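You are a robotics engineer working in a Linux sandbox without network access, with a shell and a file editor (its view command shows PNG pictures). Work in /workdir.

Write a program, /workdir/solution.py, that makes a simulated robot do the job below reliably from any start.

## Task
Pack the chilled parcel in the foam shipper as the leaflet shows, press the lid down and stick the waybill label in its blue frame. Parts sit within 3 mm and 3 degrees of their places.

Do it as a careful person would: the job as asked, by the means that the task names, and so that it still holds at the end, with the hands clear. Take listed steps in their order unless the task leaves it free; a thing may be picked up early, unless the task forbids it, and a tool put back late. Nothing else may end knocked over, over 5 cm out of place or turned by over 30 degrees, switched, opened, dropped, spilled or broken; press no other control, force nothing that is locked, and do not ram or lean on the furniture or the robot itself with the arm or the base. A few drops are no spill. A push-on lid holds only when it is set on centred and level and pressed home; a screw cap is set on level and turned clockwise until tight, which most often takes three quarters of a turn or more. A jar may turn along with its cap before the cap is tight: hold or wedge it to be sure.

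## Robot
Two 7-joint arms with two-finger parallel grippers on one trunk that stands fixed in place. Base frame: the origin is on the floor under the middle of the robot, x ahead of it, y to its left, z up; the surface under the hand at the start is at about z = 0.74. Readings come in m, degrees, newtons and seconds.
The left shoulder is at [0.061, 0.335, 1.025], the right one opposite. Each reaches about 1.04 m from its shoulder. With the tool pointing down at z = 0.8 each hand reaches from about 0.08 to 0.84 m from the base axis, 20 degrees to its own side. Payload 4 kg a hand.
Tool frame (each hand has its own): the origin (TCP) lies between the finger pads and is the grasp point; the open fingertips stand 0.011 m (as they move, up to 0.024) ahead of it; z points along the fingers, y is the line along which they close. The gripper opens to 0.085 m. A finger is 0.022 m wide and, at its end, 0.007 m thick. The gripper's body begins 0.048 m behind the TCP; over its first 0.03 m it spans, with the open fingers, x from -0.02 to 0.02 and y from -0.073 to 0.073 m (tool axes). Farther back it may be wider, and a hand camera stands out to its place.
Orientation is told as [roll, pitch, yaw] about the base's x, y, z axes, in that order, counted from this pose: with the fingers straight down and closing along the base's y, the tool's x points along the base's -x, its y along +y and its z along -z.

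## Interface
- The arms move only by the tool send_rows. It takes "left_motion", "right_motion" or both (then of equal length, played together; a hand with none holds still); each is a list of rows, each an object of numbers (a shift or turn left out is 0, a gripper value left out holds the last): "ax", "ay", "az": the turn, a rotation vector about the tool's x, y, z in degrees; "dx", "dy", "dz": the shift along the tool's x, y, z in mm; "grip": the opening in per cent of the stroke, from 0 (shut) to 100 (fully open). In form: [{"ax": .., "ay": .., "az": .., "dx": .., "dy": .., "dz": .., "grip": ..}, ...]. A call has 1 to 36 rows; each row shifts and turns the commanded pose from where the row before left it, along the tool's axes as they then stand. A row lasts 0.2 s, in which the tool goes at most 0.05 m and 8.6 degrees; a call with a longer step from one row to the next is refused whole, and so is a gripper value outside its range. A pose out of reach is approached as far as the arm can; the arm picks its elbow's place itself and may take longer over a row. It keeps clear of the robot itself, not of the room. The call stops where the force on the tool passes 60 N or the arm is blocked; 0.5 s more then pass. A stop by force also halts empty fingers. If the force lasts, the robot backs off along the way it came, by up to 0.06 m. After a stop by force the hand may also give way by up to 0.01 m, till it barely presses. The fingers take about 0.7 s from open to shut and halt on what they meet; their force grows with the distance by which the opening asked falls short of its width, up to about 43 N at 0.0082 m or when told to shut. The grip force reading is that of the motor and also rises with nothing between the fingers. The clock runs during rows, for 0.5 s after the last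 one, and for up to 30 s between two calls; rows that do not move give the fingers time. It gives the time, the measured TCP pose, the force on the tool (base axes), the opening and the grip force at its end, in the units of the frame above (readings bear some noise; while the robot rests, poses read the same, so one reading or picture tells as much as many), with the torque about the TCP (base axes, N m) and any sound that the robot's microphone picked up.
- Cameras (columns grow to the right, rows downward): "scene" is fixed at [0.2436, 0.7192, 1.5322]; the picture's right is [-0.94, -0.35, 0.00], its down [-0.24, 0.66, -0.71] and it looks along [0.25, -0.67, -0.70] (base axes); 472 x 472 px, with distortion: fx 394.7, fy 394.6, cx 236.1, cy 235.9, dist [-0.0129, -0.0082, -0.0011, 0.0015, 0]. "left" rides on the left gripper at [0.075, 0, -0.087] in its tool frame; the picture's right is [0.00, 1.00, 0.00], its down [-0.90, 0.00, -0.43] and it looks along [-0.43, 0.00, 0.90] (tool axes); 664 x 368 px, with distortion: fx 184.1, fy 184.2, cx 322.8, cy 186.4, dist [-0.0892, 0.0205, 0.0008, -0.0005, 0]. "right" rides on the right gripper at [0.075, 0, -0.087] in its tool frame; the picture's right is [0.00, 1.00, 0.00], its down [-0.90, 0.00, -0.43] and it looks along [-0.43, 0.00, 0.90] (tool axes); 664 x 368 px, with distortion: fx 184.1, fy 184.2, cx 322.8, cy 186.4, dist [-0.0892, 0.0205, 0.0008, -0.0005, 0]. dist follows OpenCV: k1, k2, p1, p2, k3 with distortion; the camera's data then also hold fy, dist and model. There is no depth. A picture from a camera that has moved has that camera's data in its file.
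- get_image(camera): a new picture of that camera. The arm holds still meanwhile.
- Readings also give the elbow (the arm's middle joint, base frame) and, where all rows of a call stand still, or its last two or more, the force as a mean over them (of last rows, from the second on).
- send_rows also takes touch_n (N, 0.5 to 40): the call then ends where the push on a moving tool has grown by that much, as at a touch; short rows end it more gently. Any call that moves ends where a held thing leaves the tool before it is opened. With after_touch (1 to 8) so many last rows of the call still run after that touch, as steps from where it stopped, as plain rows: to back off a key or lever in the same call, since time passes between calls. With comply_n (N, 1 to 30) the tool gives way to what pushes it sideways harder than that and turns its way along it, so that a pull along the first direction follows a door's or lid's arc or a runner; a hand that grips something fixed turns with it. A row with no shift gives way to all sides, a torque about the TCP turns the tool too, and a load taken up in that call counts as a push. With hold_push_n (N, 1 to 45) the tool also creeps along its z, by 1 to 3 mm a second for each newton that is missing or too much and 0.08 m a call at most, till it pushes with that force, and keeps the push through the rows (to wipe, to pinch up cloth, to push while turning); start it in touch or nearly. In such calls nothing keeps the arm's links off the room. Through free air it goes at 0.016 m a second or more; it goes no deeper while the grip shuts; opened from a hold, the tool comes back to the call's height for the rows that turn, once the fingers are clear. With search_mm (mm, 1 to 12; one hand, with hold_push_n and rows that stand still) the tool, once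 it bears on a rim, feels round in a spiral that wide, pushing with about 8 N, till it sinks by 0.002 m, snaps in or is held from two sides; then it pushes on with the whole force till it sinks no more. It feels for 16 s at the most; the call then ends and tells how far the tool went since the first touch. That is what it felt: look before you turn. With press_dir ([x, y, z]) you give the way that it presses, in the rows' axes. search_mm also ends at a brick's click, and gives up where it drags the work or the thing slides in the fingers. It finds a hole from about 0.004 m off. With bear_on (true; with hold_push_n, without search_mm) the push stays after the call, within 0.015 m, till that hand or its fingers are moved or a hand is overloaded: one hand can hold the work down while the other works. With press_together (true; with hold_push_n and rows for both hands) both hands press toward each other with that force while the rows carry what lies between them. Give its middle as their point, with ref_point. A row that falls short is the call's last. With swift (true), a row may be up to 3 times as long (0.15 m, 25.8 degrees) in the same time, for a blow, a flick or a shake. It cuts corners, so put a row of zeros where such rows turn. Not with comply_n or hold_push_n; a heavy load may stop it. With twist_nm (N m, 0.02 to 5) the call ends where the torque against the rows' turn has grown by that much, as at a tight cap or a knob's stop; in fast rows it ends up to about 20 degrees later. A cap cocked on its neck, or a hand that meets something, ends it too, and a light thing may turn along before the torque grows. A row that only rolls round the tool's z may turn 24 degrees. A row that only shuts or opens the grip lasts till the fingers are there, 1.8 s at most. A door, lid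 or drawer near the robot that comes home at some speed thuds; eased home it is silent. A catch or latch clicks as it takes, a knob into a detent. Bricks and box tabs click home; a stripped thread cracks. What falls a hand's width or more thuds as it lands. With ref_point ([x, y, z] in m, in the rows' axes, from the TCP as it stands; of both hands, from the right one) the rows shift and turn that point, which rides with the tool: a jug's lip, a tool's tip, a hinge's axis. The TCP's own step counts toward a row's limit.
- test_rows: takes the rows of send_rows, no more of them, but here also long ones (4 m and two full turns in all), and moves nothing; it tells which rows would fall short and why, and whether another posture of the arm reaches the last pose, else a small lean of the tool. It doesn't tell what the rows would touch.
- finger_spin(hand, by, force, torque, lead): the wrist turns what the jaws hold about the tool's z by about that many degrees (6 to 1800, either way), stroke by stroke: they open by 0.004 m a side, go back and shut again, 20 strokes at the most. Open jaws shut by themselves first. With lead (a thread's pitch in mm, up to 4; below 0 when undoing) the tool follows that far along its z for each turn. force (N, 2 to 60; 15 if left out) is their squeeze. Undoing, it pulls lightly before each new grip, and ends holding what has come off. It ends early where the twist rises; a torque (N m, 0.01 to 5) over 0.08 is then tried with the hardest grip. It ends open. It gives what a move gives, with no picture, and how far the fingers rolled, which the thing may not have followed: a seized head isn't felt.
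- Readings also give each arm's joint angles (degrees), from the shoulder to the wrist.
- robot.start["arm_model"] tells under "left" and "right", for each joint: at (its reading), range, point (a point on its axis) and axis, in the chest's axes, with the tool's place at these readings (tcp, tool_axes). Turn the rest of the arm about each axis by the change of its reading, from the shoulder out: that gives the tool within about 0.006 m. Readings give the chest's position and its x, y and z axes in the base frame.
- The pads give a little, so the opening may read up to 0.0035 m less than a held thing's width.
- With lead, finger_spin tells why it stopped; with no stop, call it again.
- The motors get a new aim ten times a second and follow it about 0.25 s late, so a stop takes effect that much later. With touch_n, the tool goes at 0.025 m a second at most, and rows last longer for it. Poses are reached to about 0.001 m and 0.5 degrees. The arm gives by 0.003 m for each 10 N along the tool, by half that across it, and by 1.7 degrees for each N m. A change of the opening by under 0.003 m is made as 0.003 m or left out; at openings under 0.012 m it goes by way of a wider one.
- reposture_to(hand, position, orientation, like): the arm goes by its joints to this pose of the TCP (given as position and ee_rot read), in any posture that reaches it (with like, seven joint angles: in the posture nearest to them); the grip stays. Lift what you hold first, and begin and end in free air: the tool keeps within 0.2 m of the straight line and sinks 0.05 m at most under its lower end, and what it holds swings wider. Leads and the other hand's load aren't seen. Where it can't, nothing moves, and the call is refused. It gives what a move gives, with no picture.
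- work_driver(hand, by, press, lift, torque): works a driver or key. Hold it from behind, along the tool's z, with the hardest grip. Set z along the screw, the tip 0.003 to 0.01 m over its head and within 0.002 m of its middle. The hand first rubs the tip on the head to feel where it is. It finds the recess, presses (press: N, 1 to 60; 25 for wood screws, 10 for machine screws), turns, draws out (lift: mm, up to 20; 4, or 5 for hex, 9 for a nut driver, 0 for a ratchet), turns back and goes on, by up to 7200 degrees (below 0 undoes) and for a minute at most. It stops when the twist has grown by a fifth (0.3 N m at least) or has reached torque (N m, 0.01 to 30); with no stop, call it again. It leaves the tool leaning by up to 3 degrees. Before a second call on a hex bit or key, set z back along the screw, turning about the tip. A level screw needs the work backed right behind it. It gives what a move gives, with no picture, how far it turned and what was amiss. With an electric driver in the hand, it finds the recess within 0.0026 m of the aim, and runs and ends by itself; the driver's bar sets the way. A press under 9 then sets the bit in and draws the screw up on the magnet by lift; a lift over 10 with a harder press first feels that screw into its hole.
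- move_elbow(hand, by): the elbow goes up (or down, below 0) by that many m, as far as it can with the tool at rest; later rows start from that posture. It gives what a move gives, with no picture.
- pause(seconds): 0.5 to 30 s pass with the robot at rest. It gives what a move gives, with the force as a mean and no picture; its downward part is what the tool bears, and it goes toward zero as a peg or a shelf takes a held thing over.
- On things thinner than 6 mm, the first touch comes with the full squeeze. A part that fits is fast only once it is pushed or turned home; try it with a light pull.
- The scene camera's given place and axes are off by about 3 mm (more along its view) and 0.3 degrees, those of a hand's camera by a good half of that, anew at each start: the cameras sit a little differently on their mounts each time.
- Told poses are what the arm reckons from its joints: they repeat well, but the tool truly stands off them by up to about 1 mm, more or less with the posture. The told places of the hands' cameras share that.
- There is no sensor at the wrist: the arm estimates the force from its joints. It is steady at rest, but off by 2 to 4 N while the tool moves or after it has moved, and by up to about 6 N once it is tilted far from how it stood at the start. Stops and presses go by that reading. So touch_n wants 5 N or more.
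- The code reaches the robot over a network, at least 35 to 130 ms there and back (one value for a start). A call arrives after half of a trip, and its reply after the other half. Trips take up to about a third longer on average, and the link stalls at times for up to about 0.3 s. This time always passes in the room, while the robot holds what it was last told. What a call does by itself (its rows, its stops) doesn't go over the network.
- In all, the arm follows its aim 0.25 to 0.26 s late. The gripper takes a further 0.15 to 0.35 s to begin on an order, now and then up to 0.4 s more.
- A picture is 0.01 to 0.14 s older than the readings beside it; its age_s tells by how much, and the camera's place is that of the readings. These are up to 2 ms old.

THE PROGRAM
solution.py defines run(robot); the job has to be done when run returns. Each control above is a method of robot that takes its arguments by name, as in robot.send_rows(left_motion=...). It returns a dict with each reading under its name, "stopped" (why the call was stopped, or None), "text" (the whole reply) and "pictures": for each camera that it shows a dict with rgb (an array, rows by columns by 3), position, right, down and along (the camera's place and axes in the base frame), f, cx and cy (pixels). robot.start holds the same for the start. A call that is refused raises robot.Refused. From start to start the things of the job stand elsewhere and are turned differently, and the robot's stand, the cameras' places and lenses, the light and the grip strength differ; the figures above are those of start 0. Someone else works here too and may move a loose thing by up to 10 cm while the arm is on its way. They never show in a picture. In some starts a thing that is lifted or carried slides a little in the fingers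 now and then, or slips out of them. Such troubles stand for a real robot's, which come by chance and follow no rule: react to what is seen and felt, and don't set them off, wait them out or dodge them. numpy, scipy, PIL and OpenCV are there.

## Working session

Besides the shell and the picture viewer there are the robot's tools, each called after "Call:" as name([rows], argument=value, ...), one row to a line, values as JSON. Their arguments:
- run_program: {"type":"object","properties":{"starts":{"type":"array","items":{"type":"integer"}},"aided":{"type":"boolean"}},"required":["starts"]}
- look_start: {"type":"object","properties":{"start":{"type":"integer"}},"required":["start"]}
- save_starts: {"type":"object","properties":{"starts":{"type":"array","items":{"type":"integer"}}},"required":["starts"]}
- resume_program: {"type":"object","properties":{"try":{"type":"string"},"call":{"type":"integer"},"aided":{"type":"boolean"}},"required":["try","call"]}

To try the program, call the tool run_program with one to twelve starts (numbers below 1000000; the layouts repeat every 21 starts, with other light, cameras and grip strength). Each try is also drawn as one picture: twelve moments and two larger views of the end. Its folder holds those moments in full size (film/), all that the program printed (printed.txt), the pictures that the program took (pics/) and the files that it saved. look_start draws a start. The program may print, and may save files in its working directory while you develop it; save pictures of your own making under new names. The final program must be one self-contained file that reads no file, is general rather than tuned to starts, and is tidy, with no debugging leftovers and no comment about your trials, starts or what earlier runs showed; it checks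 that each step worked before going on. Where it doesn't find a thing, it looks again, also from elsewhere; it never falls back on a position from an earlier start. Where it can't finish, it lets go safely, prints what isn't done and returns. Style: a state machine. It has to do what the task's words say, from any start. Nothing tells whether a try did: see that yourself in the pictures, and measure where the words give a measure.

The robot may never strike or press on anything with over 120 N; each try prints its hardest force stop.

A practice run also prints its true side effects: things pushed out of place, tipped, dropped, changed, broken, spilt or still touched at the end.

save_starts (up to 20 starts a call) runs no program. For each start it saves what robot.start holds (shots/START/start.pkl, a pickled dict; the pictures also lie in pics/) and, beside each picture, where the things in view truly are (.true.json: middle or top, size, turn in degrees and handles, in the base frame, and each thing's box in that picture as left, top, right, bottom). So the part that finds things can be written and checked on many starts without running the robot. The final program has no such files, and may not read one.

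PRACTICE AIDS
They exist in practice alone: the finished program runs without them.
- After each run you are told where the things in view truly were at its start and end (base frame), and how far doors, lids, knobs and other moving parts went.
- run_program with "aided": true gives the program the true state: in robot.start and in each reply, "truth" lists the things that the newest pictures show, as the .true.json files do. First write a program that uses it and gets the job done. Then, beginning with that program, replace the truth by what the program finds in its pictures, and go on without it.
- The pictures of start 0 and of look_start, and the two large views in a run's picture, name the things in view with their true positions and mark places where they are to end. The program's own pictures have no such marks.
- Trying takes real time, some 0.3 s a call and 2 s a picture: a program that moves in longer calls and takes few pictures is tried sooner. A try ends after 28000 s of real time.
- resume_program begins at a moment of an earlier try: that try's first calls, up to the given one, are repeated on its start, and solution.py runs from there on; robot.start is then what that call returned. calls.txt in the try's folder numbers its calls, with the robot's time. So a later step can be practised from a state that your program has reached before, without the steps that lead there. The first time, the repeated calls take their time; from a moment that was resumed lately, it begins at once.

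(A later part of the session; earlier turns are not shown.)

```bash
cd /workdir; cat src/p70_job.py
```

```text
# ---------------------------------------------------------------- the job

MOST_STEPS, MOST_SETBACKS, MOST_SURVEYS, MOST_DRAGS = 500, 20, 5, 8
# A part that doesn't go in is tried a little aside, in the shipper's axes.
NUDGES = 0.0015 * np.array([(0, 0, 0), (0, 0, 0), (1, 0, 0), (-1, 0, 0), (0, 1, 0), (0, -1, 0)])


class Job:
    """A state machine: each state is a method that does one step, checks it and gives the next state.
    A step that fails, or whose pictures give nothing to reckon with, leads to the state `recover`."""

    def __init__(self, robot):
        self.link, self.room = Link(robot), Room()
        self.arms = [Arm(self.link, hand) for hand in HANDS]
        self.views, self.pressed = {}, set()
        self.plan = self.print = self.sought = None
        self.setbacks = self.surveys = self.drags = 0

    def run(self):
        state, steps = self.survey, 0
        while state:
            try:
                state = state()
            except (Setback, ValueError) as setback:
                print(f"{state.__name__}: {setback}")
                state = self.recover
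                self.setbacks += 1
            steps += 1
            if state and (steps > MOST_STEPS or self.setbacks > MOST_SETBACKS):
                return self.finish()

    def free_arms(self):
        return [arm for arm in self.arms if not arm.load]

    def use(self, arm):
        """Makes this arm the working one, and puts the other out of the way."""
        self.arms.sort(key=lambda other: other is not arm)
        self.arms[1].retire(self.room)
        return arm

    def look_round(self, spot, again=False):
        """Three views of a spot from above, with a free arm."""
        arm, poses = easiest_views(self.room, self.free_arms(), spot, again)
        self.use(arm)
        views = []
        for pose in poses:
            arm.travel(pose, self.room)
            views.append(arm.look())
        return views

    def review(self, spot, again=False):
        """Looks round a spot where something fell, and notes if that has shifted the shipper or the lid."""
        room, views = self.room, self.look_round(spot, again)
        for lid in room.loose(LID):
            locate(room, lid, views)
        if not sight_shipper(room, views) and apart(room.one(SHIPPER).pose, Pose(spot)) < 0.2:
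            with contextlib.suppress(Setback):
                self.find_shipper()
        return views

    def look_down(self, spot, spin=0):
        """A close view of a spot from above, with a free arm."""
        arm = self.use(self.free_arms()[0])
        axes = hand_axes(bearing(arm.aim.R[:, 0]) + spin)
        arm.travel(arm.within_reach(Pose(spot - 0.03 * axes[:, 0], axes).at_height(spot[2] + 0.15)), self.room)
        return arm.look()

    def find_shipper(self):
        """Looks for the open shipper round its last place."""
        last = self.room.one(SHIPPER).pose
        views = self.look_round(last.p)
        if not sight_shipper(self.room, views, [pose for pose, _ in SHIPPER.spot(views, around(last, 0.16), 4)]):
            raise Setback("the shipper isn't in sight")

    # ---- taking stock

    def survey(self):
        """Each arm looks over its half of the bench, each time from a little elsewhere."""
        shift = np.array([(0, 0), (-0.09, 0.07), (0.04, -0.07)][self.surveys % 3])
        self.surveys += 1
        for arm in sorted(self.free_arms(), key=lambda arm: -abs(arm.pose.p[1])):
            if arm in self.views:
                continue
            self.use(arm)
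            out, views = arm.kinematics.outward, []
            for x, y, side in ((0.56, 0.42, -90), (0.56, 0.18, -90), (0.58, 0.04, 0)):
                pose = Pose((x + shift[0], out * (y + shift[1]), 1.03), hand_axes(out * side))
                arm.travel(arm.within_reach(pose), self.room)
                views.append(arm.look())
            if not arm.calibrated:
                self.calibrate(arm, views)
            self.views[arm] = views
        return self.take_stock

    def calibrate(self, arm, views):
        """Takes the camera's colour cast from the table, and its mount error from close looks at the shipper."""
        gain = (TABLE_COLOUR / np.median(np.vstack([view.table_colours() for view in views]), 0)).astype(np.float32)
        arm.gain = arm.gain * gain
        for view in views:
            view.rgb *= gain
        pose = spot_shipper(views)
        if not pose:
            raise Setback("the shipper isn't in sight")
        for side, height in ((-60, 0.92), (10, 0.90), (100, 0.88)):
            axes = hand_axes(-arm.kinematics.outward * side)
            arm.travel(arm.within_reach(Pose(pose.p - 0.025 * axes[:, 0], axes).at_height(height)), self.room)
            views.append(arm.look())
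        mount, pose = calibrate(views, SHIPPER.shape, pose, arm.mount)
        fits = [Fit(SHIPPER.shape, pose, [view], ON_LEVEL / 100, reaches=(2,)) for view in views]
        if any(fit.seen > 100 and fit.share < 0.5 for fit in fits) or not all(fit.good() for fit in fits[-3:]):
            raise Setback("the shipper's pictures don't agree")
        arm.mount, arm.calibrated = mount, True
        self.room.things = [Thing(SHIPPER, pose)]

    def take_stock(self):
        """Notes all things that aren't packed yet."""
        room, views, self.views = self.room, sum(self.views.values(), []), {}
        if not room.one(RACK):
            rack = find_rack(views)
            if not rack:
                raise Setback("the divider rack isn't in sight")
            room.furnish(rack, find_leaflet(rack, views))
        held = [arm.held for arm in self.arms]
        room.things = [thing for thing in room.things if thing.place or thing.kind in (SHIPPER, RACK) or thing in held]
        rack = room.one(RACK).pose
        room.things += [Thing(kind, fit.pose) for kind, fit in racked(rack, views)]
        area = (*BENCH[:2], rack.p[1] - 0.52, rack.p[1] + 0.58)
        for kind in (LID, LABEL, CHILLI, HONEY, BRICK):
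            fits = [fit for fit in kind.find(views, area, STOCK[kind] + 1) if not room.in_shipper(fit.pose)]
            room.things += [Thing(kind, fit.pose) for fit in fits[:STOCK[kind] - len(room.all(kind))]]
        for label in room.loose(LABEL):
            room.dispenser = label.pose = label.pose if label.pose.R[0, 0] > 0 else label.pose @ Pose.flat(0, 0, 0, 180)
        for kind, look in LOOKS.items():
            pose = len(room.all(kind)) < STOCK[kind] and look.find(views, room, area)
            if pose:
                self.sought = Thing(kind, pose, fallen=True)
                room.things.append(self.sought)
                return self.seek
        return self.choose

    def look_again(self):
        return self.survey if self.surveys < MOST_SURVEYS else self.finish

    def choose(self):
        """Picks the next step of the leaflet."""
        room, self.plan = self.room, None
        if not all(map(room.at, PACKING)):
            return self.plan_move
        if LID not in self.pressed:
            return self.press_lid
        if room.at(LABEL_PLACE):
            return self.inspect_label if LABEL in self.pressed else self.press_label
        self.plan = next((arm.load for arm in self.arms if arm.load), None)
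        if self.plan:
            return self.post_watcher
        return self.sight_label if room.one(LABEL) else self.look_again

    # ---- packing

    def plan_move(self):
        room, shipper, arms = self.room, self.room.one(SHIPPER).pose, self.free_arms()
        place = next(place for place in PACKING if not room.at(place))
        loose = sorted(room.loose(place.kind), key=lambda thing: apart(thing.pose, shipper))
        target = shipper @ place.pose
        fallen, standing = ([thing for thing in loose if thing.fallen == case] for case in (True, False))
        plans = itertools.chain((rescue_plan(room, arms, thing, target, place) for thing in fallen),
                                (best_plan(room, arms, thing, GRASPS[thing.kind], target, place) for thing in standing),
                                (staging_plan(room, arms, thing, target) for thing in standing))
        self.plan = next(filter(None, plans), None)
        if self.plan:
            return self.approach
        self.sought = next(iter(fallen), None)
        return self.drag if fallen and self.drags < MOST_DRAGS else self.look_again

    def drag(self):
        """Slides a fallen part that can't be taken up out into the open, with the fingertips on it or behind it."""
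        self.drags += 1
        plan = drag_plan(self.room, self.free_arms(), self.sought)
        if not plan:
            return self.look_again
        arm, pad, shift = plan
        self.sought.note_try(pad)
        self.use(arm).travel(pad.raised(0.03), self.room, opening=0)
        arm.line(pad.raised(-0.015), 0.003, touch_n=6)
        arm.follow(between(arm.aim, arm.aim.moved(shift), 0.005), hold_push_n=7, press_dir=(-pad.R[2]).tolist())
        arm.lift(0.05)
        self.sought.pose = self.sought.pose.moved(shift)
        return self.seek

    def approach(self):
        plan, arm = self.plan, self.use(self.plan.arm)
        planned = plan.thing.pose
        arm.travel(arm.within_reach(plan.before(0.018)), self.room, plan.grasp.opening)
        if plan.thing.fallen:
            return self.take
        if not locate(self.room, plan.thing, [arm.look()]):
            raise Setback(f"the {plan.thing.kind.name} isn't where it was")
        if apart(planned, plan.thing.pose) > 0.008 or planned.angle_to(plan.thing.pose) > 8:
            return self.choose
        return self.take

    def take(self):
        plan, arm = self.plan, self.plan.arm
        pick = plan.pick()
        plan.thing.note_try(pick)
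        arm.go(plan.before(0.005))
        came = arm.line(pick, 0.005, touch_n=10)
        if not (arm.is_at(pick, 0.005, 3) if plan.thing.fallen else came):
            raise Setback("the fingers met something")
        if not plan.thing.fallen:
            arm.settle(pick)
        arm.grip(0)
        if plan.thing.kind is LID:
            arm.follow([arm.aim])
        if not plan.is_held():
            arm.grip(plan.grasp.opening)
            raise Setback(f"the fingers missed the {plan.thing.kind.name}")
        arm.load = plan
        if not plan.grasp.tipped.tilt:
            plan.note_hold(arm.pose)
        way_out = UP if plan.thing.fallen else (plan.thing.pose @ plan.grasp.tipped).R[:, 2]
        arm.line(arm.aim.moved(0.02 * way_out), 0.007)
        return self.carry

    def hand_over(self):
        """Passes the part to the other hand, which takes it as it has to go in."""
        giving, taking, room = self.plan, self.plan.sequel, self.room
        giver, taker = giving.arm, taking.arm
        giver.travel(giving.put(room), room)
        giving.check_hold()
        hold = giver.pose @ giving.in_hand @ taking.grasp.tool
        taker.travel(hold @ Pose(-0.09 * UP), room, taking.grasp.opening)
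        taker.go(hold @ Pose(-0.05 * UP), 0.02)
        if taker.line(hold, 0.005, touch_n=8):
            taker.grip(0)
        if not taking.is_held():
            taker.grip(taking.grasp.opening)
            taker.back_off(0.09)
            raise Setback(f"the other hand missed the {giving.thing.kind.name}")
        self.plan = taker.load = taking
        giver.let_go()
        giver.back_off(0.08)
        return self.carry

    def carry(self):
        """Brings the thing over the shipper, and looks at both."""
        plan, arm, room = self.plan, self.use(self.plan.arm), self.room
        kind = plan.thing.kind
        plan.check_hold()
        if plan.sequel:
            return self.hand_over
        if plan.unsure:
            return self.show_divider
        above = plan.put(room).raised(room.highest(plan.thing) + HEADROOM - plan.target(room).p[2])
        if kind is LID:
            above = above.moved(0.14 * above.R[:, 1] * np.sign(above.R[:, 1] @ (plan.pick().p - above.p) or 1))
        arm.travel(arm.within_reach(above), room)
        plan.check_hold()
        if not plan.place.packed:
            return self.set_down
        view = arm.look()
        if kind not in DIVIDERS:
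            plan.note_slide(view, plan.held_kind().shape)
        view.hide(arm.pose.at(plan.outline()))
        if not sight_shipper(room, [view]) and plan.searches < 2:
            return self.seek_shipper
        return self.set_lid if plan.place is LID_PLACE else self.insert

    def seek_shipper(self):
        """The free hand looks for the shipper, as the one that carries doesn't see it."""
        self.plan.searches += 1
        self.find_shipper()
        return self.carry

    def line_up(self, entry):
        """Brings the held thing over its place and down to the entry. Gives by how much the aim must lead."""
        arm = self.plan.arm
        if apart(arm.aim, entry) > 0.004 or arm.aim.angle_to(entry) > 2:
            arm.go(arm.within_reach(entry.at_height(max(arm.aim.p[2], entry.p[2] + 0.015))))
        if not arm.line(entry, 0.005, touch_n=8):
            raise Setback(f"the {self.plan.thing.kind.name} met something above its place")
        return arm.settle(entry).p - entry.p

    def insert(self):
        """Lowers the thing till it touches, which must be where it stands on the floor."""
        plan, arm, room = self.plan, self.plan.arm, self.room
        axes = room.one(SHIPPER).pose.R
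        put, bias = plan.put(room).moved(axes @ NUDGES[plan.tries % len(NUDGES)]), axes @ plan.place.bias
        rim = LIP - FLOOR
        put = put.moved(self.line_up(put.moved(bias).raised(rim + 0.005)))
        corners = [arm.aim, put.moved(bias).raised(rim - 0.006), put.raised(rim - 0.012), put.raised(0.006)]
        path = [pose for a, b in zip(corners, corners[1:]) for pose in between(a, b, 0.004)]
        arm.follow(path + between(corners[-1], put.raised(-0.01), 0.002), touch_n=8)
        if not plan.is_held() or abs(arm.pose.p[2] - plan.put(room).p[2]) > 0.005:
            raise Setback(f"the {plan.thing.kind.name} doesn't go in")
        return self.let_go

    def set_down(self):
        """Lowers the thing onto its spot outside the shipper till it touches."""
        plan = self.plan
        put = plan.put(self.room)
        put = put.moved(self.line_up(put.raised(0.025)))
        plan.arm.line(put.raised(-0.012), 0.002, touch_n=8)
        plan.check_hold()
        return self.let_go

    def set_lid(self):
        """A squeezed lid is too narrow for the shipper: it is set on the bottles' caps and sinks as it is let go."""
        plan, arm = self.plan, self.plan.arm
        put, end = plan.put(self.room), plan.target(self.room).R[:, 0] * np.sign(plan.grasp.tool.p[0])
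        put = put.moved(-0.0007 * end)
        put = put.moved(self.line_up(put.raised(CAPS - LEDGE + 0.008)))
        arm.line(put.raised(CAPS - LEDGE + 0.001 if plan.held_kind() is SQUEEZED_LID else 0.0), 0.003, touch_n=8)
        return self.let_go

    def let_go(self):
        plan, arm, room = self.plan, self.plan.arm, self.room
        plan.thing.pose, plan.thing.place = plan.target(room), plan.place if plan.place.packed else None
        plan.thing.fallen = False
        arm.let_go()
        clear = arm.aim.raised(plan.grasp.depth + 0.008)
        above = arm.within_reach(clear.at_height(room.highest() + 0.06))
        arm.follow(between(arm.aim, clear, 0.012) + between(clear, above, 0.03))
        arm.grip(FULL_OPENING)
        if not plan.place.packed:
            return self.choose
        return self.inspect_lid if plan.place is LID_PLACE else self.inspect

    def inspect(self):
        """Checks that the part stands in its place; in doubt, from other sides."""
        thing, left_at, view = self.plan.thing, self.plan.thing.pose, self.plan.arm.look()
        if sight_shipper(self.room, [view]) and stands_packed(thing, view):
            return self.choose
        self.find_shipper()
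        if any(stands_packed(thing, self.look_down(thing.pose.p, spin)) for spin in (0, -90)):
            return self.choose
        thing.pose, thing.place = left_at, None
        raise Setback(f"the {thing.kind.name} isn't in its place")

    # ---- the lid

    def inspect_lid(self):
        """Checks that the lid lies level and flush on the shipper. If not, it counts as loose where it lies."""
        room, lid, self.plan = self.room, self.room.one(LID), None
        fit = Fit(LID.shape, lid.pose, [self.look_down(lid.pose.p)], ANYHOW, reaches=(8, 4, 2, 2))
        pose = fit.pose if fit.good(0.7) else find_lid(self.look_round(lid.pose.p), lid.pose)
        if pose and np.abs(pose.at(slab(SHIPPER_HALF, 0, 0))[:, 2] - TABLE - LEDGE).max() < 0.004:
            flush = Pose.flat(*pose.p[:2], TABLE, pose.yaw)
            room.move(room.one(SHIPPER), flush)
            room.move(lid, flush.raised(LEDGE))
            lid.place = LID_PLACE
            return self.choose
        lid.place = None
        self.pressed.discard(LID)
        if pose:
            room.move(lid, pose)
        else:
            room.things.remove(lid)
        raise Setback("the lid isn't seated")

    def press(self, spots, forces):
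        arm, pads = easiest_press(self.room, self.free_arms(), spots)
        if not arm:
            raise Setback("the lid can't be reached")
        self.use(arm).press(pads, forces, self.room)

    def press_lid(self):
        self.press(self.room.one(LID).pose.at([(x, 0, LID_TOP) for x in (0, 0.06, -0.06)]), (35, 18, 18))
        self.pressed.add(LID)
        return self.inspect_lid

    # ---- the label

    def sight_label(self):
        """Finds the label on its feeder and learns its print."""
        room, label = self.room, self.room.one(LABEL)
        arm = self.use(min(self.arms, key=lambda arm: np.linalg.norm(arm.kinematics.shoulder - label.pose.p)))
        arm.travel(arm.within_reach(label.pose @ Pose((-0.09, 0, 0.06), hand_axes(0, 30))), room)
        view, last = arm.look(), label.pose
        if not locate(room, label, [view]):
            room.things.remove(label)
            raise Setback("the label isn't on its feeder")
        room.dispenser = label.pose
        if apart(label.pose, last) > 0.015:
            return self.sight_label
        self.print, self.plan = Print(view, label.pose), label_plan(room, self.arms)
        if not self.plan:
            raise Setback("the label can't be reached")
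        return self.pinch_label

    def pinch_label(self):
        """Takes the label by the end that stands out from the feeder."""
        plan, arm, room = self.plan, self.use(self.plan.arm), self.room
        pinch = plan.pick()
        before = pinch.moved(-0.03 * plan.thing.pose.R[:, 0])
        arm.travel(before, room, LABEL_OPENING)
        came = arm.line(pinch, 0.006, touch_n=10)
        if came:
            arm.settle(pinch)
            arm.grip(0)
        if not came or arm.width > 0.008:
            arm.grip(LABEL_OPENING)
            arm.line(before, 0.006)
            raise Setback("the fingers met the feeder")
        arm.line(pinch.raised(0.03), 0.005)
        arm.line(arm.within_reach(before.raised(0.19)), 0.015)
        if shows_paper(arm.look(), plan.thing.pose):
            raise Setback("the label stayed on its feeder")
        arm.load = plan
        return self.post_watcher

    def post_watcher(self):
        """The free hand takes up a post from which it sees the frame, and checks that the lid is where it was."""
        plan, room, watcher = self.plan, self.room, self.free_arms()[0]
        for post in lookouts(room, watcher, plan)[2 * plan.tries:][:10]:
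            path = watcher.way(post, room)
            if path and watcher.follow(path, FULL_OPENING):
                break
        else:
            raise Setback("there is no post from which to watch the label")
        if not sight_frame(watcher.look(), plan.frame(room)):
            raise Setback("the lid isn't where it was")
        return self.lay_label

    def steer_label(self, rise, looks):
        """Slides the label on its far edge till the watcher sees it in line with the frame. Tells whether it is."""
        plan, arm, room, watcher = self.plan, self.plan.arm, self.room, self.free_arms()[0]
        for _ in range(looks):
            view = watcher.look()
            view.hide_hand(arm.pose, arm.width)
            off = self.print.match(view, plan.frame(room), max(rise, 0))
            if not off or np.linalg.norm(off.p) < 0.001 and abs(off.yaw) < 1:
                return bool(off)
            plan.shift = off.inv() @ plan.shift
            arm.line(plan.laying(room, rise), 0.003)
        return False

    def lay_label(self):
        """Sets the hanging label down on its far edge, where the glue doesn't take yet, and steers it into place."""
        plan, arm, room = self.plan, self.plan.arm, self.room
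        arc = plan.arc(room, plan.hanging, STEEP)
        arm.travel(arc[0].raised(0.03), room)
        if not arm.follow(between(arm.aim, arc[0], 0.01) + arc[1:]) or not self.steer_label(STEEP, 6):
            plan.shift = Pose()
            raise Setback("the label isn't seen in line with its frame")
        return self.stick_label

    def stick_label(self):
        """Lays the label out, till the glue of its far panel takes."""
        plan, arm, room = self.plan, self.plan.arm, self.room
        arm.follow(plan.arc(room, STEEP, SHALLOW))
        self.steer_label(SHALLOW, 4)
        arm.follow(plan.arc(room, SHALLOW, LAID))
        return self.free_finger

    def free_finger(self):
        """Draws the lower finger level from under the label, which clings to it, while the watcher holds that down."""
        plan, arm, room, watcher = self.plan, self.plan.arm, self.room, self.free_arms()[0]
        post, pad = watcher.aim, pinning(room, watcher, plan)
        over = pad.raised(0.03) if pad else post
        if pad and watcher.line(over, 0.015, opening=0):
            watcher.bear_on(pad, 12)
        arm.let_go()
        arm.line(arm.aim.moved(-0.026 * plan.frame(room).R[:, 0]), 0.0015)
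        arm.back_off(0.02, 0.005)
        arm.lift(0.06)
        watcher.follow(between(watcher.aim, over, 0.01) + between(over, post, 0.02))
        arm.grip(0)
        if arm.width > LABEL_FELT:
            arm.load = plan
            raise Setback("the label still clings to the finger")
        plan.thing.pose, plan.thing.place = plan.frame(room), LABEL_PLACE
        return self.choose

    def press_label(self):
        spots = [(x, y, 0) for x in (0.026, 0.052, 0, -0.026, -0.052) for y in (0, 0.034, -0.034)]
        self.press(self.room.one(LABEL).pose.at(spots), itertools.repeat(12))
        self.pressed.add(LABEL)
        return self.inspect_lid

    def inspect_label(self):
        """Checks that the label lies in its frame. One that is stuck amiss can only be told of."""
        label = self.room.one(LABEL)
        off = self.print.match(self.look_down(self.room.one(LID).pose.p), label.pose)
        if not off or np.linalg.norm(off.p) > 0.003 or abs(off.yaw) > 3:
            label.place = None
        return self.finish

    # ---- when a step has failed

    def recover(self):
        """Takes the hands up, and goes on with what is still held or looks for what isn't."""
        plan, room = self.plan, self.room
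        for arm in self.arms:
            arm.line(arm.within_reach(arm.aloft(arm.aim, room)), 0.012)
        if not all(arm.calibrated for arm in self.arms) or not room.one(RACK):
            return self.survey
        if plan:
            plan.tries += 1
        if room.at(LID_PLACE):
            return self.inspect_lid
        if not plan or plan.thing.place:
            return self.choose
        self.sought = plan.thing
        return self.retry if plan.arm.load else self.seek

    def retry(self):
        plan, thing = self.plan, self.plan.thing
        if not plan.is_held():
            below = plan.arm.pose @ plan.in_hand
            if plan.place.packed and apart(below, plan.target(self.room)) < 0.01:
                return self.let_go
            plan.arm.load = None
            if apart(below, thing.pose) > 0.01:
                thing.pose = Pose.flat(*below.p[:2], TABLE, below.yaw)
            return self.seek
        if plan.tries > len(NUDGES):
            plan.turn_back(self.room)
        return self.show_divider if thing.kind in DIVIDERS and plan.tries % 3 == 1 and not plan.sequel else self.carry

    def show_divider(self):
        """Shows the held divider to the other hand's camera, as its own sees it only edge on."""
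        plan, arm, room, watcher = self.plan, self.use(self.plan.arm), self.room, self.free_arms()[0]
        options = []
        for x, side, quarter in itertools.product((0.48, 0.55, 0.62), (60, 75, 90, 105), (90, -90)):
            spot, side = np.array([x, 0, 0.89]), -side * watcher.kinematics.outward
            shown = Pose.flat(*spot, side + quarter) @ plan.in_hand.inv()
            post = Pose(spot - 0.17 * heading(side) + 0.04 * UP, hand_axes(side, 60))
            cost = effort(room, arm, shown, 0.0, plan.thing) + effort(room, watcher, post, FULL_OPENING, None)
            options.append((cost, shown, post))
        _, shown, post = min(options, key=first)
        arm.travel(shown, room)
        plan.check_hold()
        watcher.travel(post, room)
        view = watcher.look()
        align_on_finger(view, arm.pose, arm.width)
        view.hide_hand(arm.pose, arm.width)
        plan.note_slide(view, plan.thing.kind.outline)
        plan.unsure = False
        return self.carry

    def seek(self):
        """Looks for a thing that was moved or has fallen."""
        room, thing, self.plan = self.room, self.sought, None
        if thing.kind is LID:
            return self.inspect_lid
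        views = self.review(thing.middle())
        if thing.kind not in DIVIDERS and not thing.fallen and locate(room, thing, views, 0.2):
            return self.choose
        look = LOOKS[thing.kind]
        likely = look.find(views, room, around(thing.pose, 0.2), thing, glimpse=True) or thing.pose
        pose = look.find(views + self.review(likely.at(look.middle), again=True), room, around(likely, 0.16), thing)
        if not pose:
            room.things.remove(thing)
            return self.look_again
        thing.pose, thing.fallen = pose, thing.kind in DIVIDERS or pose.tilt > 1 or pose.p[2] > TABLE + 0.001
        return self.inspect_divider if room.in_shipper(pose) and room.at(PACKING[0]) else self.choose

    def inspect_divider(self):
        """Checks that a part that fell into the shipper hasn't toppled the long divider while that stood alone."""
        room, divider = self.room, self.room.at(PACKING[0])
        views = (self.look_down(divider.pose.p, spin).without([self.sought.corners()]) for spin in (0, -90))
        if room.at(PACKING[1]) or any(stands_packed(divider, view) for view in views):
            return self.choose
        divider.place, self.sought = None, divider
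        return self.seek

    def finish(self):
        """Puts back what is still held, takes the hands away and tells what isn't done."""
        room = self.room
        for arm in self.arms:
            with contextlib.suppress(Setback, ValueError):
                if arm.load:
                    back = arm.load.turn_back(room)
                    arm.travel(back.raised(0.04), room)
                    arm.line(back, 0.004, touch_n=8)
                    arm.let_go()
                arm.retire(room)
        missing = collections.Counter(place.kind for place in PACKING + [LABEL_PLACE] if not room.at(place))
        undone = [f"{kind.name} not in place ({count} of {STOCK[kind]})" for kind, count in missing.items()]
        undone += [f"{kind.name} not pressed down" for kind in (LID, LABEL) if kind not in self.pressed]
        print("Not done: " + "; ".join(undone) if undone else "The parcel is packed, shut and labelled.")


def run(robot):
    Job(robot).run()
```

```bash
cd /workdir; cat src/p50_arm.py; cat dev/x44.py; cat dev/x41.py; cat mk.sh; diff src_v7/p70_job.py src_v8/p70_job.py; diff src_v7/p50_arm.py src_v8/p50_arm.py
```

```text
# ---------------------------------------------------------------- the arms

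DOWN = np.diag([-1.0, 1.0, -1.0])
HEADROOM = 0.02                         # between what is carried and the highest thing on the table


class Setback(Exception):
    """A step that didn't work out."""


class Refusal(Setback):
    """A call that the robot refused."""


def between(a, b, step, twist=0.0):
    """Poses along the straight way from a to b, at most `step` apart, turning by `twist` about the vertical."""
    rest = turn_vector(a.R.T @ turn(UP, -twist) @ b.R)
    count = int(np.ceil(max(np.linalg.norm(b.p - a.p) / step, (abs(twist) + np.linalg.norm(rest)) / 8, 1)))
    return [Pose(a.p + (b.p - a.p) * t,
                 turn(UP, twist * t) @ a.R @ Rotation.from_rotvec(rest * t, degrees=True).as_matrix())
            for t in np.arange(1, count + 1) / count]


def rows(path):
    """The rows that lead from each pose to the next."""
    steps = (np.r_[1000 * a.local(b.p), turn_vector(a.R.T @ b.R)] for a, b in zip(path, path[1:]))
    return [dict(zip(("dx", "dy", "dz", "ax", "ay", "az"), step.tolist())) for step in steps]


class Link:
    """The robot's controls, and the newest readings."""

    def __init__(self, robot):
        self.robot, self.readings = robot, dict(robot.start)

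    def call(self, control, **arguments):
        try:
            reply = getattr(self.robot, control)(**arguments)
        except self.robot.Refused as refusal:
            raise Refusal(f"{control} was refused: {refusal}") from refusal
        self.readings.update(reply)
        return reply


class Arm:
    """One arm with its camera. `aim` is the pose that it was last sent to, `load` the plan whose thing it holds."""

    def __init__(self, link, hand):
        self.link, self.hand = link, hand
        chest = Pose(link.readings["chest position"], np.array(link.readings["chest axes"]).T)
        self.kinematics = Kinematics(link.readings["arm_model"][hand], chest)
        self.aim, self.load = self.pose, None
        self.mount, self.gain, self.calibrated = Pose(), 1.0, False
        self.rest = Pose((0.42, 0.45 * self.kinematics.outward, 1.02), hand_axes(0))

    def reading(self, name):
        return self.link.readings[f"{self.hand}_{name}"]

    @property
    def pose(self):
        turned = Rotation.from_euler("xyz", self.reading("ee_rot"), degrees=True).as_matrix()
        return Pose(self.reading("position"), turned @ DOWN)

    @property
    def width(self):
        return self.reading("gripper_width")

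    @property
    def held(self):
        return self.load and self.load.thing

    def is_at(self, pose, distance, angle):
        return np.linalg.norm(self.pose.p - pose.p) < distance and self.pose.angle_to(pose) < angle

    def follow(self, path, opening=None, **options):
        """Goes along the poses, one a row. Tells whether the hand came to the last one."""
        path = [self.aim] + path + path[-1:]
        motion = rows(path)
        if opening is not None:
            motion[0]["grip"] = 100 * opening / FULL_OPENING
        for done in range(0, len(motion), 36):
            part = motion[done:done + 36]
            reply = self.link.call("send_rows", **{self.hand + "_motion": part}, **options)
            self.aim = path[done + len(part)]
            came = not reply["stopped"] and self.is_at(self.aim, 0.012, 4)
            if not came or not self.is_at(self.aim, 0.0022, 1.2):
                self.aim = self.pose
            if not came:
                return False
        return True

    def can_follow(self, path):
        every = len(path) // 30 + 1
        motion = rows([self.aim] + path[every - 1::every] + path[-1:])
        return "fall short" not in self.link.robot.test_rows(**{self.hand + "_motion": motion})["text"]

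    def line(self, goal, step=0.03, **options):
        return self.follow(between(self.aim, goal, step), **options)

    def go(self, goal, step=0.03, **options):
        if not self.line(goal, step, **options):
            raise Setback(f"the {self.hand} hand didn't get where it was sent")

    def lift(self, height):
        self.line(self.within_reach(self.aim.raised(height)))

    def back_off(self, distance, step=0.01):
        self.line(self.aim.moved(-distance * self.aim.R[:, 2]), step)

    def settle(self, goal):
        """Takes out what the hand stands off the goal, and gives the aim at which it stands best."""
        for _ in range(3):
            off = goal.p - self.pose.p
            if np.hypot(*off[:2]) < 0.0008 and abs(off[2]) < 0.0012 and self.pose.angle_to(goal) < 0.6:
                break
            self.line(Pose(self.aim.p + 0.7 * off, goal.R))
        return self.aim

    def grip(self, opening):
        self.link.call("send_rows", **{self.hand + "_motion": [{"grip": 100 * opening / FULL_OPENING}]})

    def let_go(self):
        self.grip(self.load.release)
        self.load = None

    def reposture(self, goal):
        """Goes to the goal by the joints, into the easiest posture. Tells whether there was a way."""
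        angles, _ = self.kinematics.posture(goal, 0.733)
        if angles is None:
            return False
        orientation = Rotation.from_matrix(goal.R @ DOWN).as_euler("xyz", degrees=True)
        try:
            reply = self.link.call("reposture_to", hand=self.hand, position=goal.p.tolist(),
                                   orientation=orientation.tolist(), like=angles.tolist())
        except Refusal:
            return False
        self.aim = goal if self.is_at(goal, 0.0022, 1.2) else self.pose
        if reply["stopped"]:
            raise Setback(f"the {self.hand} arm was stopped")
        return True

    def within_reach(self, pose):
        """The pose, shifted level toward the shoulder or away from it as far as the arm demands."""
        wrist = self.kinematics.wrist(pose)
        level = np.hypot(*wrist[:2])
        allowed = np.clip(level, self.kinematics.nearest(wrist[2]), np.sqrt(max(0.727 ** 2 - wrist[2] ** 2, 0)))
        return pose.moved((allowed - level) * unit(wrist * [1, 1, 0]))

    def twist_to(self, goal):
        """The turn about the vertical to the goal that keeps the wrist's last joint within its range."""
        model = self.kinematics
        x, y, z, w = Rotation.from_matrix(goal.R @ self.aim.R.T).as_quat()
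        twist = wrap(np.degrees(2 * np.arctan2(z, w)))
        angles, _ = model.posture(self.within_reach(goal), 0.733)
        if angles is None:
            return twist
        swing = wrap(bearing(model.wrist(goal)) - bearing(model.wrist(self.aim)))
        roll = swing + model.signs[6] * (self.reading("joint angles")[6] - angles[6])
        return roll + wrap(twist - roll)

    def route(self, goal, twist, room):
        """The way across over everything on the table, bent where there is too little room."""
        start, end, routes = self.aloft(self.aim, room), self.aloft(goal, room), []
        for back, up in ((0, 0), (0.05, 0), (0.1, 0), (0.05, 0.05), (0.15, 0.05), (-0.08, 0.05)):
            a, b = (pose.moved(np.array([-back, 0, up])) for pose in (start, end))
            across = [start] + between(start, a, 0.04) + between(a, b, 0.046, twist) + between(b, end, 0.04)
            across = [self.within_reach(self.aloft(pose, room)) for pose in across]
            routes.append((min(room.gaps(pose.at(self.shape()), self.held).min() for pose in across), across))
            if routes[-1][0] > 0.012:
                break
        return max(routes, key=first)[1]

    def shape(self):
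        """Points over the hand and its load, in tool axes."""
        return np.vstack([hand_points(FULL_OPENING)] + ([self.load.outline()] if self.load else []))

    def aloft(self, pose, room, headroom=HEADROOM):
        """The pose, raised till the hand and its load are over everything on the table."""
        level = room.highest(self.held) + headroom
        return pose.raised(max(0.0, level - pose.at(self.shape())[:, 2].min()))

    def way(self, goal, room):
        """A path up, across and down to the goal that the arm can follow, or None."""
        near = self.twist_to(goal)
        for twist in (near, near - 360 * np.sign(near))[:1 + (abs(near) > 70)]:
            across = self.route(goal, twist, room)
            corners = [self.aim] + across + [goal]
            path = [pose for a, b in zip(corners, corners[1:])
                    if np.linalg.norm(a.p - b.p) > 2e-4 or a.angle_to(b) > 0.1
                    for pose in between(a, b, 0.048 if b in across[1:] else 0.03)] or [goal]
            if self.can_follow(path):
                return path
        return None

    def detour(self, goal, room):
        """Changes the arm's posture on the way to the goal, by way of its rest if need be. Gives the path left."""
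        self.line(self.within_reach(self.aloft(self.aim, room, 0.07)))
        if self.reading("joint angles")[1] < 0:
            # The shoulder has turned over; it can only turn back where the upper arm stands upright.
            self.line(self.rest)
            self.reposture(self.rest)
        above = [self.within_reach(self.aloft(goal, room, headroom)) for headroom in (0.07, 0.04, HEADROOM)]
        if not self.reposture(above[0]):
            self.follow(self.way(self.rest, room) or [])
            self.reposture(self.rest)
            path = self.way(goal, room)
            if path:
                return path
            if not any(map(self.reposture, above)):
                raise Setback(f"the {self.hand} arm finds no way there")
        return between(self.aim, goal, 0.03)

    def travel(self, goal, room, opening=FULL_OPENING):
        """Goes to the goal over everything on the table. Empty fingers take the given opening on the way."""
        if room.gaps(goal.at(hand_points(opening)), self.held).min() < -0.005:
            raise Setback(f"there is no room for the {self.hand} hand")
        self.follow(self.way(goal, room) or self.detour(goal, room), None if self.load else opening)
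        if self.link.readings["stopped"]:
            raise Setback(f"the {self.hand} arm was stopped on its way")
        if not self.is_at(goal, 0.0022, 1.2):
            self.go(goal)

    def retire(self, room):
        if not self.is_at(self.rest, 0.01, 5):
            self.travel(self.rest, room)

    def bear_on(self, pad, force):
        """Presses straight down with the shut fingertips at this pose, and stays. Tells whether it feels firm."""
        over = pad.at_height(max(self.aim.p[2], pad.p[2] + 0.012))
        self.follow(between(self.aim, over, 0.04) + between(over, pad.raised(0.002), 0.008))
        self.follow([self.aim] * 9, hold_push_n=force, press_dir=(-pad.R[2]).tolist(), bear_on=True)
        return self.reading("contact_force")[2] > 0.6 * force and -0.025 < self.pose.p[2] - pad.p[2] < 0.006

    def press(self, pads, forces, room):
        """Presses at each of these poses in turn."""
        self.travel(pads[0].raised(0.03), room, opening=0)
        for pad, force in zip(pads, forces):
            firm = self.bear_on(pad, force)
            self.line(self.aim.at_height(pad.p[2] + 0.035), 0.015)
            if not firm:
                raise Setback("the fingers found nothing firm to press")

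    def body(self, pose, opening):
        """Points along the arm and over its hand at a pose, each with the radius of what lies round it."""
        hand = pose.at(hand_points(opening))
        angles, _ = self.kinematics.posture(pose, 0.733)
        joints = self.kinematics.forward(self.reading("joint angles") if angles is None else angles)[1]
        links = np.vstack([np.linspace(joints[1], joints[3], 8), np.linspace(joints[3], joints[5], 8)])
        return np.vstack([hand, links]), np.r_[np.zeros(len(hand)), np.full(len(links), 0.05)]

    def crowding(self, pose, opening, others):
        """A cost that grows as the arm at this pose nears the other arm's bodies, and is infinite close by."""
        points, radii = self.body(pose, opening)
        gap = min((spatial.distance.cdist(points, other) - radii[:, None] - thick).min() for other, thick in others)
        return 0.6 / gap if gap > 0.03 else np.inf

    def look(self):
        """A new view, without the fingers."""
        view = View(self.link.robot.get_image(camera=self.hand)["pictures"][self.hand], self.mount, self.gain)
        view.hide_fingers(self.pose, self.width)
        return view
RESUME = (snap_path('082_start72', 343), 'stick_label')
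def HOOK(job, spy):
    spy.n = 349
    plan, arm, room, watcher = job.plan, job.plan.arm, job.room, job.free_arms()[0]
    arm.aim = arm.pose
    def see(what):
        dlog('-- ' + what); v = watcher.look(); v.hide_hand(arm.pose, arm.width); job.print.match(v, plan.frame(room))
    see('open')
    for k in range(6):
        arm.line(arm.aim.moved(-0.0045 * plan.frame(room).R[:, 0]), 0.0015); see('draw')
    arm.back_off(0.02, 0.005)
    arm.lift(0.06); see('lift')
RESUME = (snap_path('082_start76', 349), 'stick_label')
_lg = Arm.let_go
def _let_go(self):
    other = [a for a in JOB[0].arms if a is not self][0]
    dlog('-- pinned'); other.look(); _lg(self)
Arm.let_go = _let_go
JOB = []
def HOOK(job, spy):
    JOB.append(job)
    spy.n = 352
    job.plan.arm.aim = job.plan.arm.pose
    run_from(job, 'free_finger')
#!/bin/bash
# development build: mk.sh [extra files]
cd /workdir; cat src/p*.py dev/d_log.py "$@" > solution.py; python3 -m py_compile solution.py
124c124
<             room.furnish(rack, views)
---
>             room.furnish(rack, find_leaflet(rack, views))
451c451
<         """Lays the label out, and draws the lower finger level from under its end, so as not to lift it."""
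---
>         """Lays the label out, till the glue of its far panel takes."""
456c456,464
<         plan.thing.pose, plan.thing.place = plan.frame(room), LABEL_PLACE
---
>         return self.free_finger
> 
>     def free_finger(self):
>         """Draws the lower finger level from under the label, which clings to it, while the watcher holds that down."""
>         plan, arm, room, watcher = self.plan, self.plan.arm, self.room, self.free_arms()[0]
>         post, pad = watcher.aim, pinning(room, watcher, plan)
>         over = pad.raised(0.03) if pad else post
>         if pad and watcher.line(over, 0.015, opening=0):
>             watcher.bear_on(pad, 12)
459c467
<         arm.line(arm.aim.moved(-0.02 * arm.aim.R[:, 2]), 0.005)
---
>         arm.back_off(0.02, 0.005)
460a469,474
>         watcher.follow(between(watcher.aim, over, 0.01) + between(over, post, 0.02))
>         arm.grip(0)
>         if arm.width > LABEL_FELT:
>             arm.load = plan
>             raise Setback("the label still clings to the finger")
>         plan.thing.pose, plan.thing.place = plan.frame(room), LABEL_PLACE
228a229,235
>     def bear_on(self, pad, force):
>         """Presses straight down with the shut fingertips at this pose, and stays. Tells whether it feels firm."""
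>         over = pad.at_height(max(self.aim.p[2], pad.p[2] + 0.012))
>         self.follow(between(self.aim, over, 0.04) + between(over, pad.raised(0.002), 0.008))
>         self.follow([self.aim] * 9, hold_push_n=force, press_dir=(-pad.R[2]).tolist(), bear_on=True)
>         return self.reading("contact_force")[2] > 0.6 * force and -0.025 < self.pose.p[2] - pad.p[2] < 0.006
> 
230c237
<         """Presses straight down with the shut fingertips at each of these poses in turn."""
---
>         """Presses at each of these poses in turn."""
233,236c240
<             over = pad.at_height(max(self.aim.p[2], pad.p[2] + 0.012))
<             self.follow(between(self.aim, over, 0.04) + between(over, pad.raised(0.002), 0.008))
<             self.follow([self.aim] * 9, hold_push_n=force, press_dir=(-pad.R[2]).tolist(), bear_on=True)
<             firm = self.reading("contact_force")[2] > 0.6 * force and -0.025 < self.pose.p[2] - pad.p[2] < 0.006
---
>             firm = self.bear_on(pad, force)
```

```bash
cd /workdir; cat src/d_log.py 2>/dev/null || cat dev/d_log.py; ls; cat dev/show.py; cat dev/ed.py
```

```text
# ================= development wrapper (not part of the final program) =================
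import pickle, time, traceback, os, sys
_LOG = open('log.txt', 'w', buffering=1)
def dlog(*a): print(*a, file=_LOG)
NAMES = {SHIPPER: 'foam shipper', LID: 'foam lid', LABEL: 'waybill label', CHILLI: 'chilli sauce bottle', HONEY: 'honey bottle',
         BRICK: 'ice brick', LONG_DIVIDER: 'long divider', SHORT_DIVIDER: 'short divider'}
def print(*a, **k):
    import builtins
    if k or not str(a[0]).split(':')[0].islower(): builtins.print(*[str(x)[:150] if not k else x for x in a], **k)
def r1(v, k=1000): return np.round(np.array(v) * k, 1).tolist()
class Spy:
    def __init__(s, robot, n0=0):
        s._r, s.Refused, s.start, s.n, s.truth, s.pics, s.state, s.job = robot, robot.Refused, robot.start, n0, robot.start.get('truth'), [], '', None
        s.first = {}; s.last = ''; s.end = Pose()
    def __getattr__(s, name):
        f = getattr(s._r, name)
        def call(**kw):
            forced = False
            if name == 'send_rows' and DROP and s.job and s.job.plan and s.job.plan.arm.load and (s.job.plan.arm.hand + '_motion') in kw:
                key = s.job.plan.arm.hand + '_motion'; k = DROP(s.job, s, kw[key])
                if k is not None:
                    k = min(k, len(kw[key]) - 1); m = [dict(x) for x in kw[key][:k + 3]]; m += [{} for _ in range(k + 9 - len(m))]
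                    m[k]['grip'] = min(100, 100 * (s.job.plan.arm.width + 0.006) / 0.085); m[k + 4]['grip'] = 0
                    kw = {key: m}; forced = True; dlog('  FORCED DROP', s.job.plan.thing.kind.name, 'row', k)
            r = f(**kw); s.n += 1
            if forced: r['stopped'] = 'forced'
            if name == 'get_image':
                s.truth = r.get('truth')
                s.pics.append((s.state, kw['camera'], r['pictures'][kw['camera']], {k: v for k, v in s.job.link.readings.items() if k not in ('pictures', 'truth', 'arm_model')}, s.truth, s.n))
                with open('pics.pkl', 'ab') as fh: pickle.dump(s.pics.pop(), fh)
                s.report(kw['camera'])
            elif name == 'test_rows':
                if 'fall short' in r['text']: dlog('  #%d test' % s.n, r['text'][:230])
            else:
                h = kw.get('hand') or ('left' if 'left_motion' in kw else 'right')
                if h + '_position' in r:
                    extra = [l for l in r['text'].split('\n') if l and not any(l.startswith(k) for k in ('clock', 'left_', 'right_', 'chest', 'left joints', 'right joints'))]
                    dlog('  #%d t%.1f %s %s n%d' % (s.n, r['clock'], name[:5], h[0], len(kw.get(h + '_motion', []))), r[h + '_position'], 'F', r[h + '_contact_force'], 'w', r[h + '_gripper_width'], r[h + '_grasp_force'],
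                         'q', np.round(r[h + '_joint angles']).astype(int).tolist(), ' '.join(extra)[:200])
            return r
        return call
    def true(s, thing, near):
        T = [t for t in s.truth or [] if t['name'] == NAMES.get(thing.kind)]
        return min(T, key=lambda t: np.linalg.norm(np.array(t['centre']) - near), default=None)
    def report(s, cam):
        job = s.job; plan = job.plan
        msg = '  #%d pic %s' % (s.n, cam)
        lab = isinstance(plan, LabelPlan)
        if lab: s.end = plan.end; plan = None
        if s.truth and not plan and job.room.at(LID_PLACE):
            T = {t['name']: t for t in s.truth}; a, b = T.get('waybill label'), T.get('foam lid')
            if a and b:
                fr = (job.room.one(LID).pose @ s.end).R
                msg += ' | label-lid %s yaw %.1f tilt %s z %s lid tilt %s' % (r1((np.array(a['centre']) - b['centre']) @ fr), wrap(a['yaw'] + 90 - b['yaw'], 180), a['tilt'], a['foot_top_z'], b['tilt'])
            if b: msg += ' | lid true-believed %s' % r1(np.array(b['centre']) - job.room.one(LID).pose.at([0, 0, 0.037]))
        if s.truth and plan:
            th = plan.thing; held = bool(plan.arm.load)
            pose = plan.arm.pose @ plan.in_hand if held else th.pose
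            mid = pose.at([0, 0, th.kind.height / 2]); t = s.true(th, mid)
            if t:
                frame = plan.arm.pose.R if held else job.room.one(SHIPPER).pose.R if th.place else np.eye(3)
                yaw = wrap(t['yaw'] + (90 if th.kind in (BRICK, LABEL) else 0) - pose.yaw, 180) if th.kind.period else 0
                msg += ' | true-believed %s %s yaw %.1f tilt %s' % ('tool' if held else 'box' if th.place else 'base', r1((np.array(t['centre']) - mid) @ frame), yaw, t['tilt'])
            sh = job.room.one(SHIPPER); t = s.true(sh, sh.pose.p)
            if t: msg += ' | shipper %s %.1f' % (r1((np.array(t['centre']) - sh.pose.p)[:2]), wrap(t['yaw'] - sh.pose.yaw, 180))
        dlog(msg)
_fit_init = Fit.__init__
def _fit(self, shape, guess, *a, **k):
    _fit_init(self, shape, guess, *a, **k)
    fr = sys._getframe(1)
    if fr.f_code.co_name == '<genexpr>': fr = sys._getframe(2)
    caller = fr.f_code.co_name
    if caller not in ('find', '<listcomp>', 'racked', 'find_rack', 'find_lid') and not (caller == 'note_slide' and self.share < 0.45):
        R = fr.f_locals['tool'].R if caller == 'note_slide' else np.eye(3)
        if caller == 'note_slide': guess = fr.f_locals['held']
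        dlog('     fit[%s] share %.2f n%d shift %s turn %.1f' % (caller, self.share, self.seen, r1((self.pose.p - guess.p) @ R), self.pose.angle_to(guess)))
Fit.__init__ = _fit
_match = Print.match
_minimize = optimize.minimize
class optimize:
    @staticmethod
    def minimize(*a, **k):
        r = _minimize(*a, **k); dlog('     match', np.round(r.x, 1).tolist(), round(float(-r.fun), 2)); return r
def _m(self, *a, **k):
    return _match(self, *a, **k)
Print.match = _m
KIND_LIST = [SHIPPER, LID, LABEL, RACK, CHILLI, HONEY, BRICK, LONG_DIVIDER, SHORT_DIVIDER]
class Pk(pickle.Pickler):
    def persistent_id(s, o):
        if isinstance(o, Kind): return ('kind', o.name)
        if isinstance(o, Place) and o in PACKING: return ('place', PACKING.index(o))
        if o is LABEL_PLACE: return ('labelplace', 0)
        if isinstance(o, View): return ('none', 0)
        if isinstance(o, Link): return ('link', 0)
        if type(o).__name__ in ('Pose', 'Thing', 'Room', 'Arm', 'Kinematics', 'Plan', 'Grasp', 'Place') and False: return None
class Un(pickle.Unpickler):
    def persistent_load(s, p): return [k for k in KIND_LIST if k.name == p[1]][0] if p[0] == 'kind' else PACKING[p[1]] if p[0] == 'place' else LABEL_PLACE if p[0] == 'labelplace' else None if p[0] == 'none' else s.link
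    def find_class(s, m, n): return globals()[n] if n in globals() and isinstance(globals()[n], type) else super().find_class(m, n)
def snapshot(job, state, n):
    import types
    mod = sys.modules.setdefault(Pose.__module__, types.ModuleType(Pose.__module__))
    for k, v in globals().items():
        if isinstance(v, type) and v.__module__ == Pose.__module__: setattr(mod, k, v)
    os.makedirs('snap', exist_ok=True)
    with open('snap/%04d_%s.pkl' % (n, state), 'wb') as f:
        Pk(f).dump({k: v for k, v in job.__dict__.items() if not callable(v)})
RESUME = None; STOP_AT = None; HOOK = None; DROP = None
def run(robot):
    spy = Spy(robot)
    if RESUME:
        spy.n = int(os.path.basename(RESUME[0]).split('_')[0])
        job = Job.__new__(Job); link = Link(spy); u = Un(open(RESUME[0], 'rb')); u.link = link
        job.__dict__.update(dict(views={}, print=None, pressed=set(), surveys=1)); job.__dict__.update(u.load()); job.link = link
        if job.__dict__.get('lid_pressed'): job.pressed.add(LID)
        for t in job.room.things: t.__dict__.setdefault('fallen', False); t.__dict__.setdefault('tried', [])
        if job.plan:
            job.plan.__dict__.setdefault('searches', 0); job.plan.__dict__.setdefault('sequel', None); job.plan.__dict__.setdefault('unsure', False)
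        job.__dict__.setdefault('drags', 0)
        if hasattr(job.room, 'furniture'): job.room.furniture[0] = (Pose(), [TRUNK])
        job.__dict__.setdefault('sought', job.plan and job.plan.thing)
        for a in job.arms: a.calibrated = True; a.__dict__.setdefault('load', None)
        if not hasattr(job.room, 'furniture'):
            rack = job.room.one(RACK).pose
            job.room.furniture = [(Pose(), [TRUNK]), (rack @ LEAFLET_FOOT, [LEAFLET]), (rack, NEXT_STATIONS + [BACK_WALL])]
    else:
        job = Job(spy)
    spy.job = job
    def traced(name):
        f = getattr(Job, name)
        def state():
            spy.state = name; t0 = time.process_time()
            p = job.plan
            dlog('== %s #%d t%.1f %s' % (name, spy.n, job.link.readings.get('clock', 0), ('%s %s pitch %d lean %d depth %d cost %.0f' % (p.thing.kind.name, p.arm.hand, np.degrees(np.arcsin(p.grasp.tool.R[2, 0])), p.grasp.tipped.tilt, p.grasp.depth * 1000, p.cost)) if p and name == 'approach' else ''))
            if name in ('choose', 'inspect_divider') and spy.last == 'seek':
                th = job.sought; t = spy.true(th, th.middle())
                dlog('     FOUND', th.kind.name, th.middle().round(3).tolist(), 'tilt %.0f' % th.pose.tilt, th.fallen, t and ('err', r1(t['centre'] - th.middle()), 'tilt', t['tilt']))
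            spy.last = name
            if name == 'let_go': dlog('     LETGO', r1((p.arm.pose.p - p.put(job.room).p) @ job.room.one(SHIPPER).pose.R))
            if name in SNAP_STATES: snapshot(job, name, spy.n)
            if STOP_AT and STOP_AT(job, name): return None
            try:
                return f(job)
            except Setback as e:
                dlog('!! setback', e); raise
            except ValueError:
                dlog(traceback.format_exc()); raise
        state.__name__ = name
        return state
    for name in STATE_NAMES:
        if hasattr(Job, name): setattr(job, name, traced(name))
    try:
        if HOOK: HOOK(job, spy)
        else: run_from(job, RESUME[1]) if RESUME else job.run()
    except Exception:
        dlog(traceback.format_exc()); print(traceback.format_exc()[-600:])
    dlog('== end t%.1f' % job.link.readings.get('clock', 0))
def run_from(job, name):
    real = job.survey
    def once():
        job.survey = real
        return getattr(job, name)
    job.survey = once
    job.run()
STATE_NAMES = 'inspect_divider survey take_stock seek choose approach take hand_over drag carry insert set_down set_lid let_go inspect inspect_lid press_lid recover retry show_divider seek_shipper sight_label pinch_label post_watcher lay_label stick_label free_finger press_label inspect_label finish'.split()
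SNAP_STATES = 'choose recover seek hand_over drag pinch_label post_watcher lay_label stick_label show_divider'.split()
def tr(spy, *names):
    for t in spy.truth or []:
        if t['name'] in names: dlog('     truth', t['name'], t['centre'], 'yaw', t['yaw'], 'tilt', t['tilt'], t['foot_top_z'], t['size'])
def snap_path(run, n):
    import glob
    return glob.glob('/workdir/runs/%s/snap/%04d_*.pkl' % (run, n))[0]
def relink(job, spy):
    job.link = Link(spy)
    for a in job.arms: a.link = job.link
__pycache__
cam.py
dev
ev.py
kin0.py
last.sh
lay.py
lg.sh
mk.sh
mont.py
pics
runs
rv.py
shots
solution.py
src
src_v1
src_v2
src_v3
src_v4
src_v5
src_v6
src_v7
src_v8
start0
v
# show.py out cols scale run:n,n,n [run:n ...]  (overlay of true poses if OV=1)
from off import *
ims=[]; sc=float(sys.argv[3])
for a in sys.argv[4:]:
    run,ns=a.split(':'); P=load_pics(run)
    for n in map(int,ns.split(',')):
        v,l,S=runview(run,n,P)
        if not os.environ.get('MASK'): v.clear[:]=1
        im=overlay(v,[],1); im=cv2.resize(im,None,fx=sc,fy=sc,interpolation=cv2.INTER_CUBIC)
        cv2.putText(im,'%s #%d %s %s'%(run,n,l[0],l[1]),(3,12),0,0.45,(0,255,255)); ims.append(im)
c=int(sys.argv[2]); H=max(i.shape[0] for i in ims);W=max(i.shape[1] for i in ims)
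ims=[cv2.copyMakeBorder(i,0,H-i.shape[0],0,W-i.shape[1],0) for i in ims]
while len(ims)%c: ims.append(np.zeros_like(ims[0]))
cv2.imwrite('/workdir/v/'+sys.argv[1]+'.png',np.vstack([np.hstack(ims[i:i+c]) for i in range(0,len(ims),c)]))
def sub(p,*pairs):
    p='/workdir/'+p; s=open(p).read()
    for a,b in pairs:
        assert s.count(a)==1,(p,a[:60],s.count(a))
        s=s.replace(a,b)
    open(p,'w').write(s)
def cut(p,a,b,new):
    p='/workdir/'+p; s=open(p).read(); i=s.index(a); j=s.index(b,i) if b else len(s)
    open(p,'w').write(s[:i]+new+s[j:])
```

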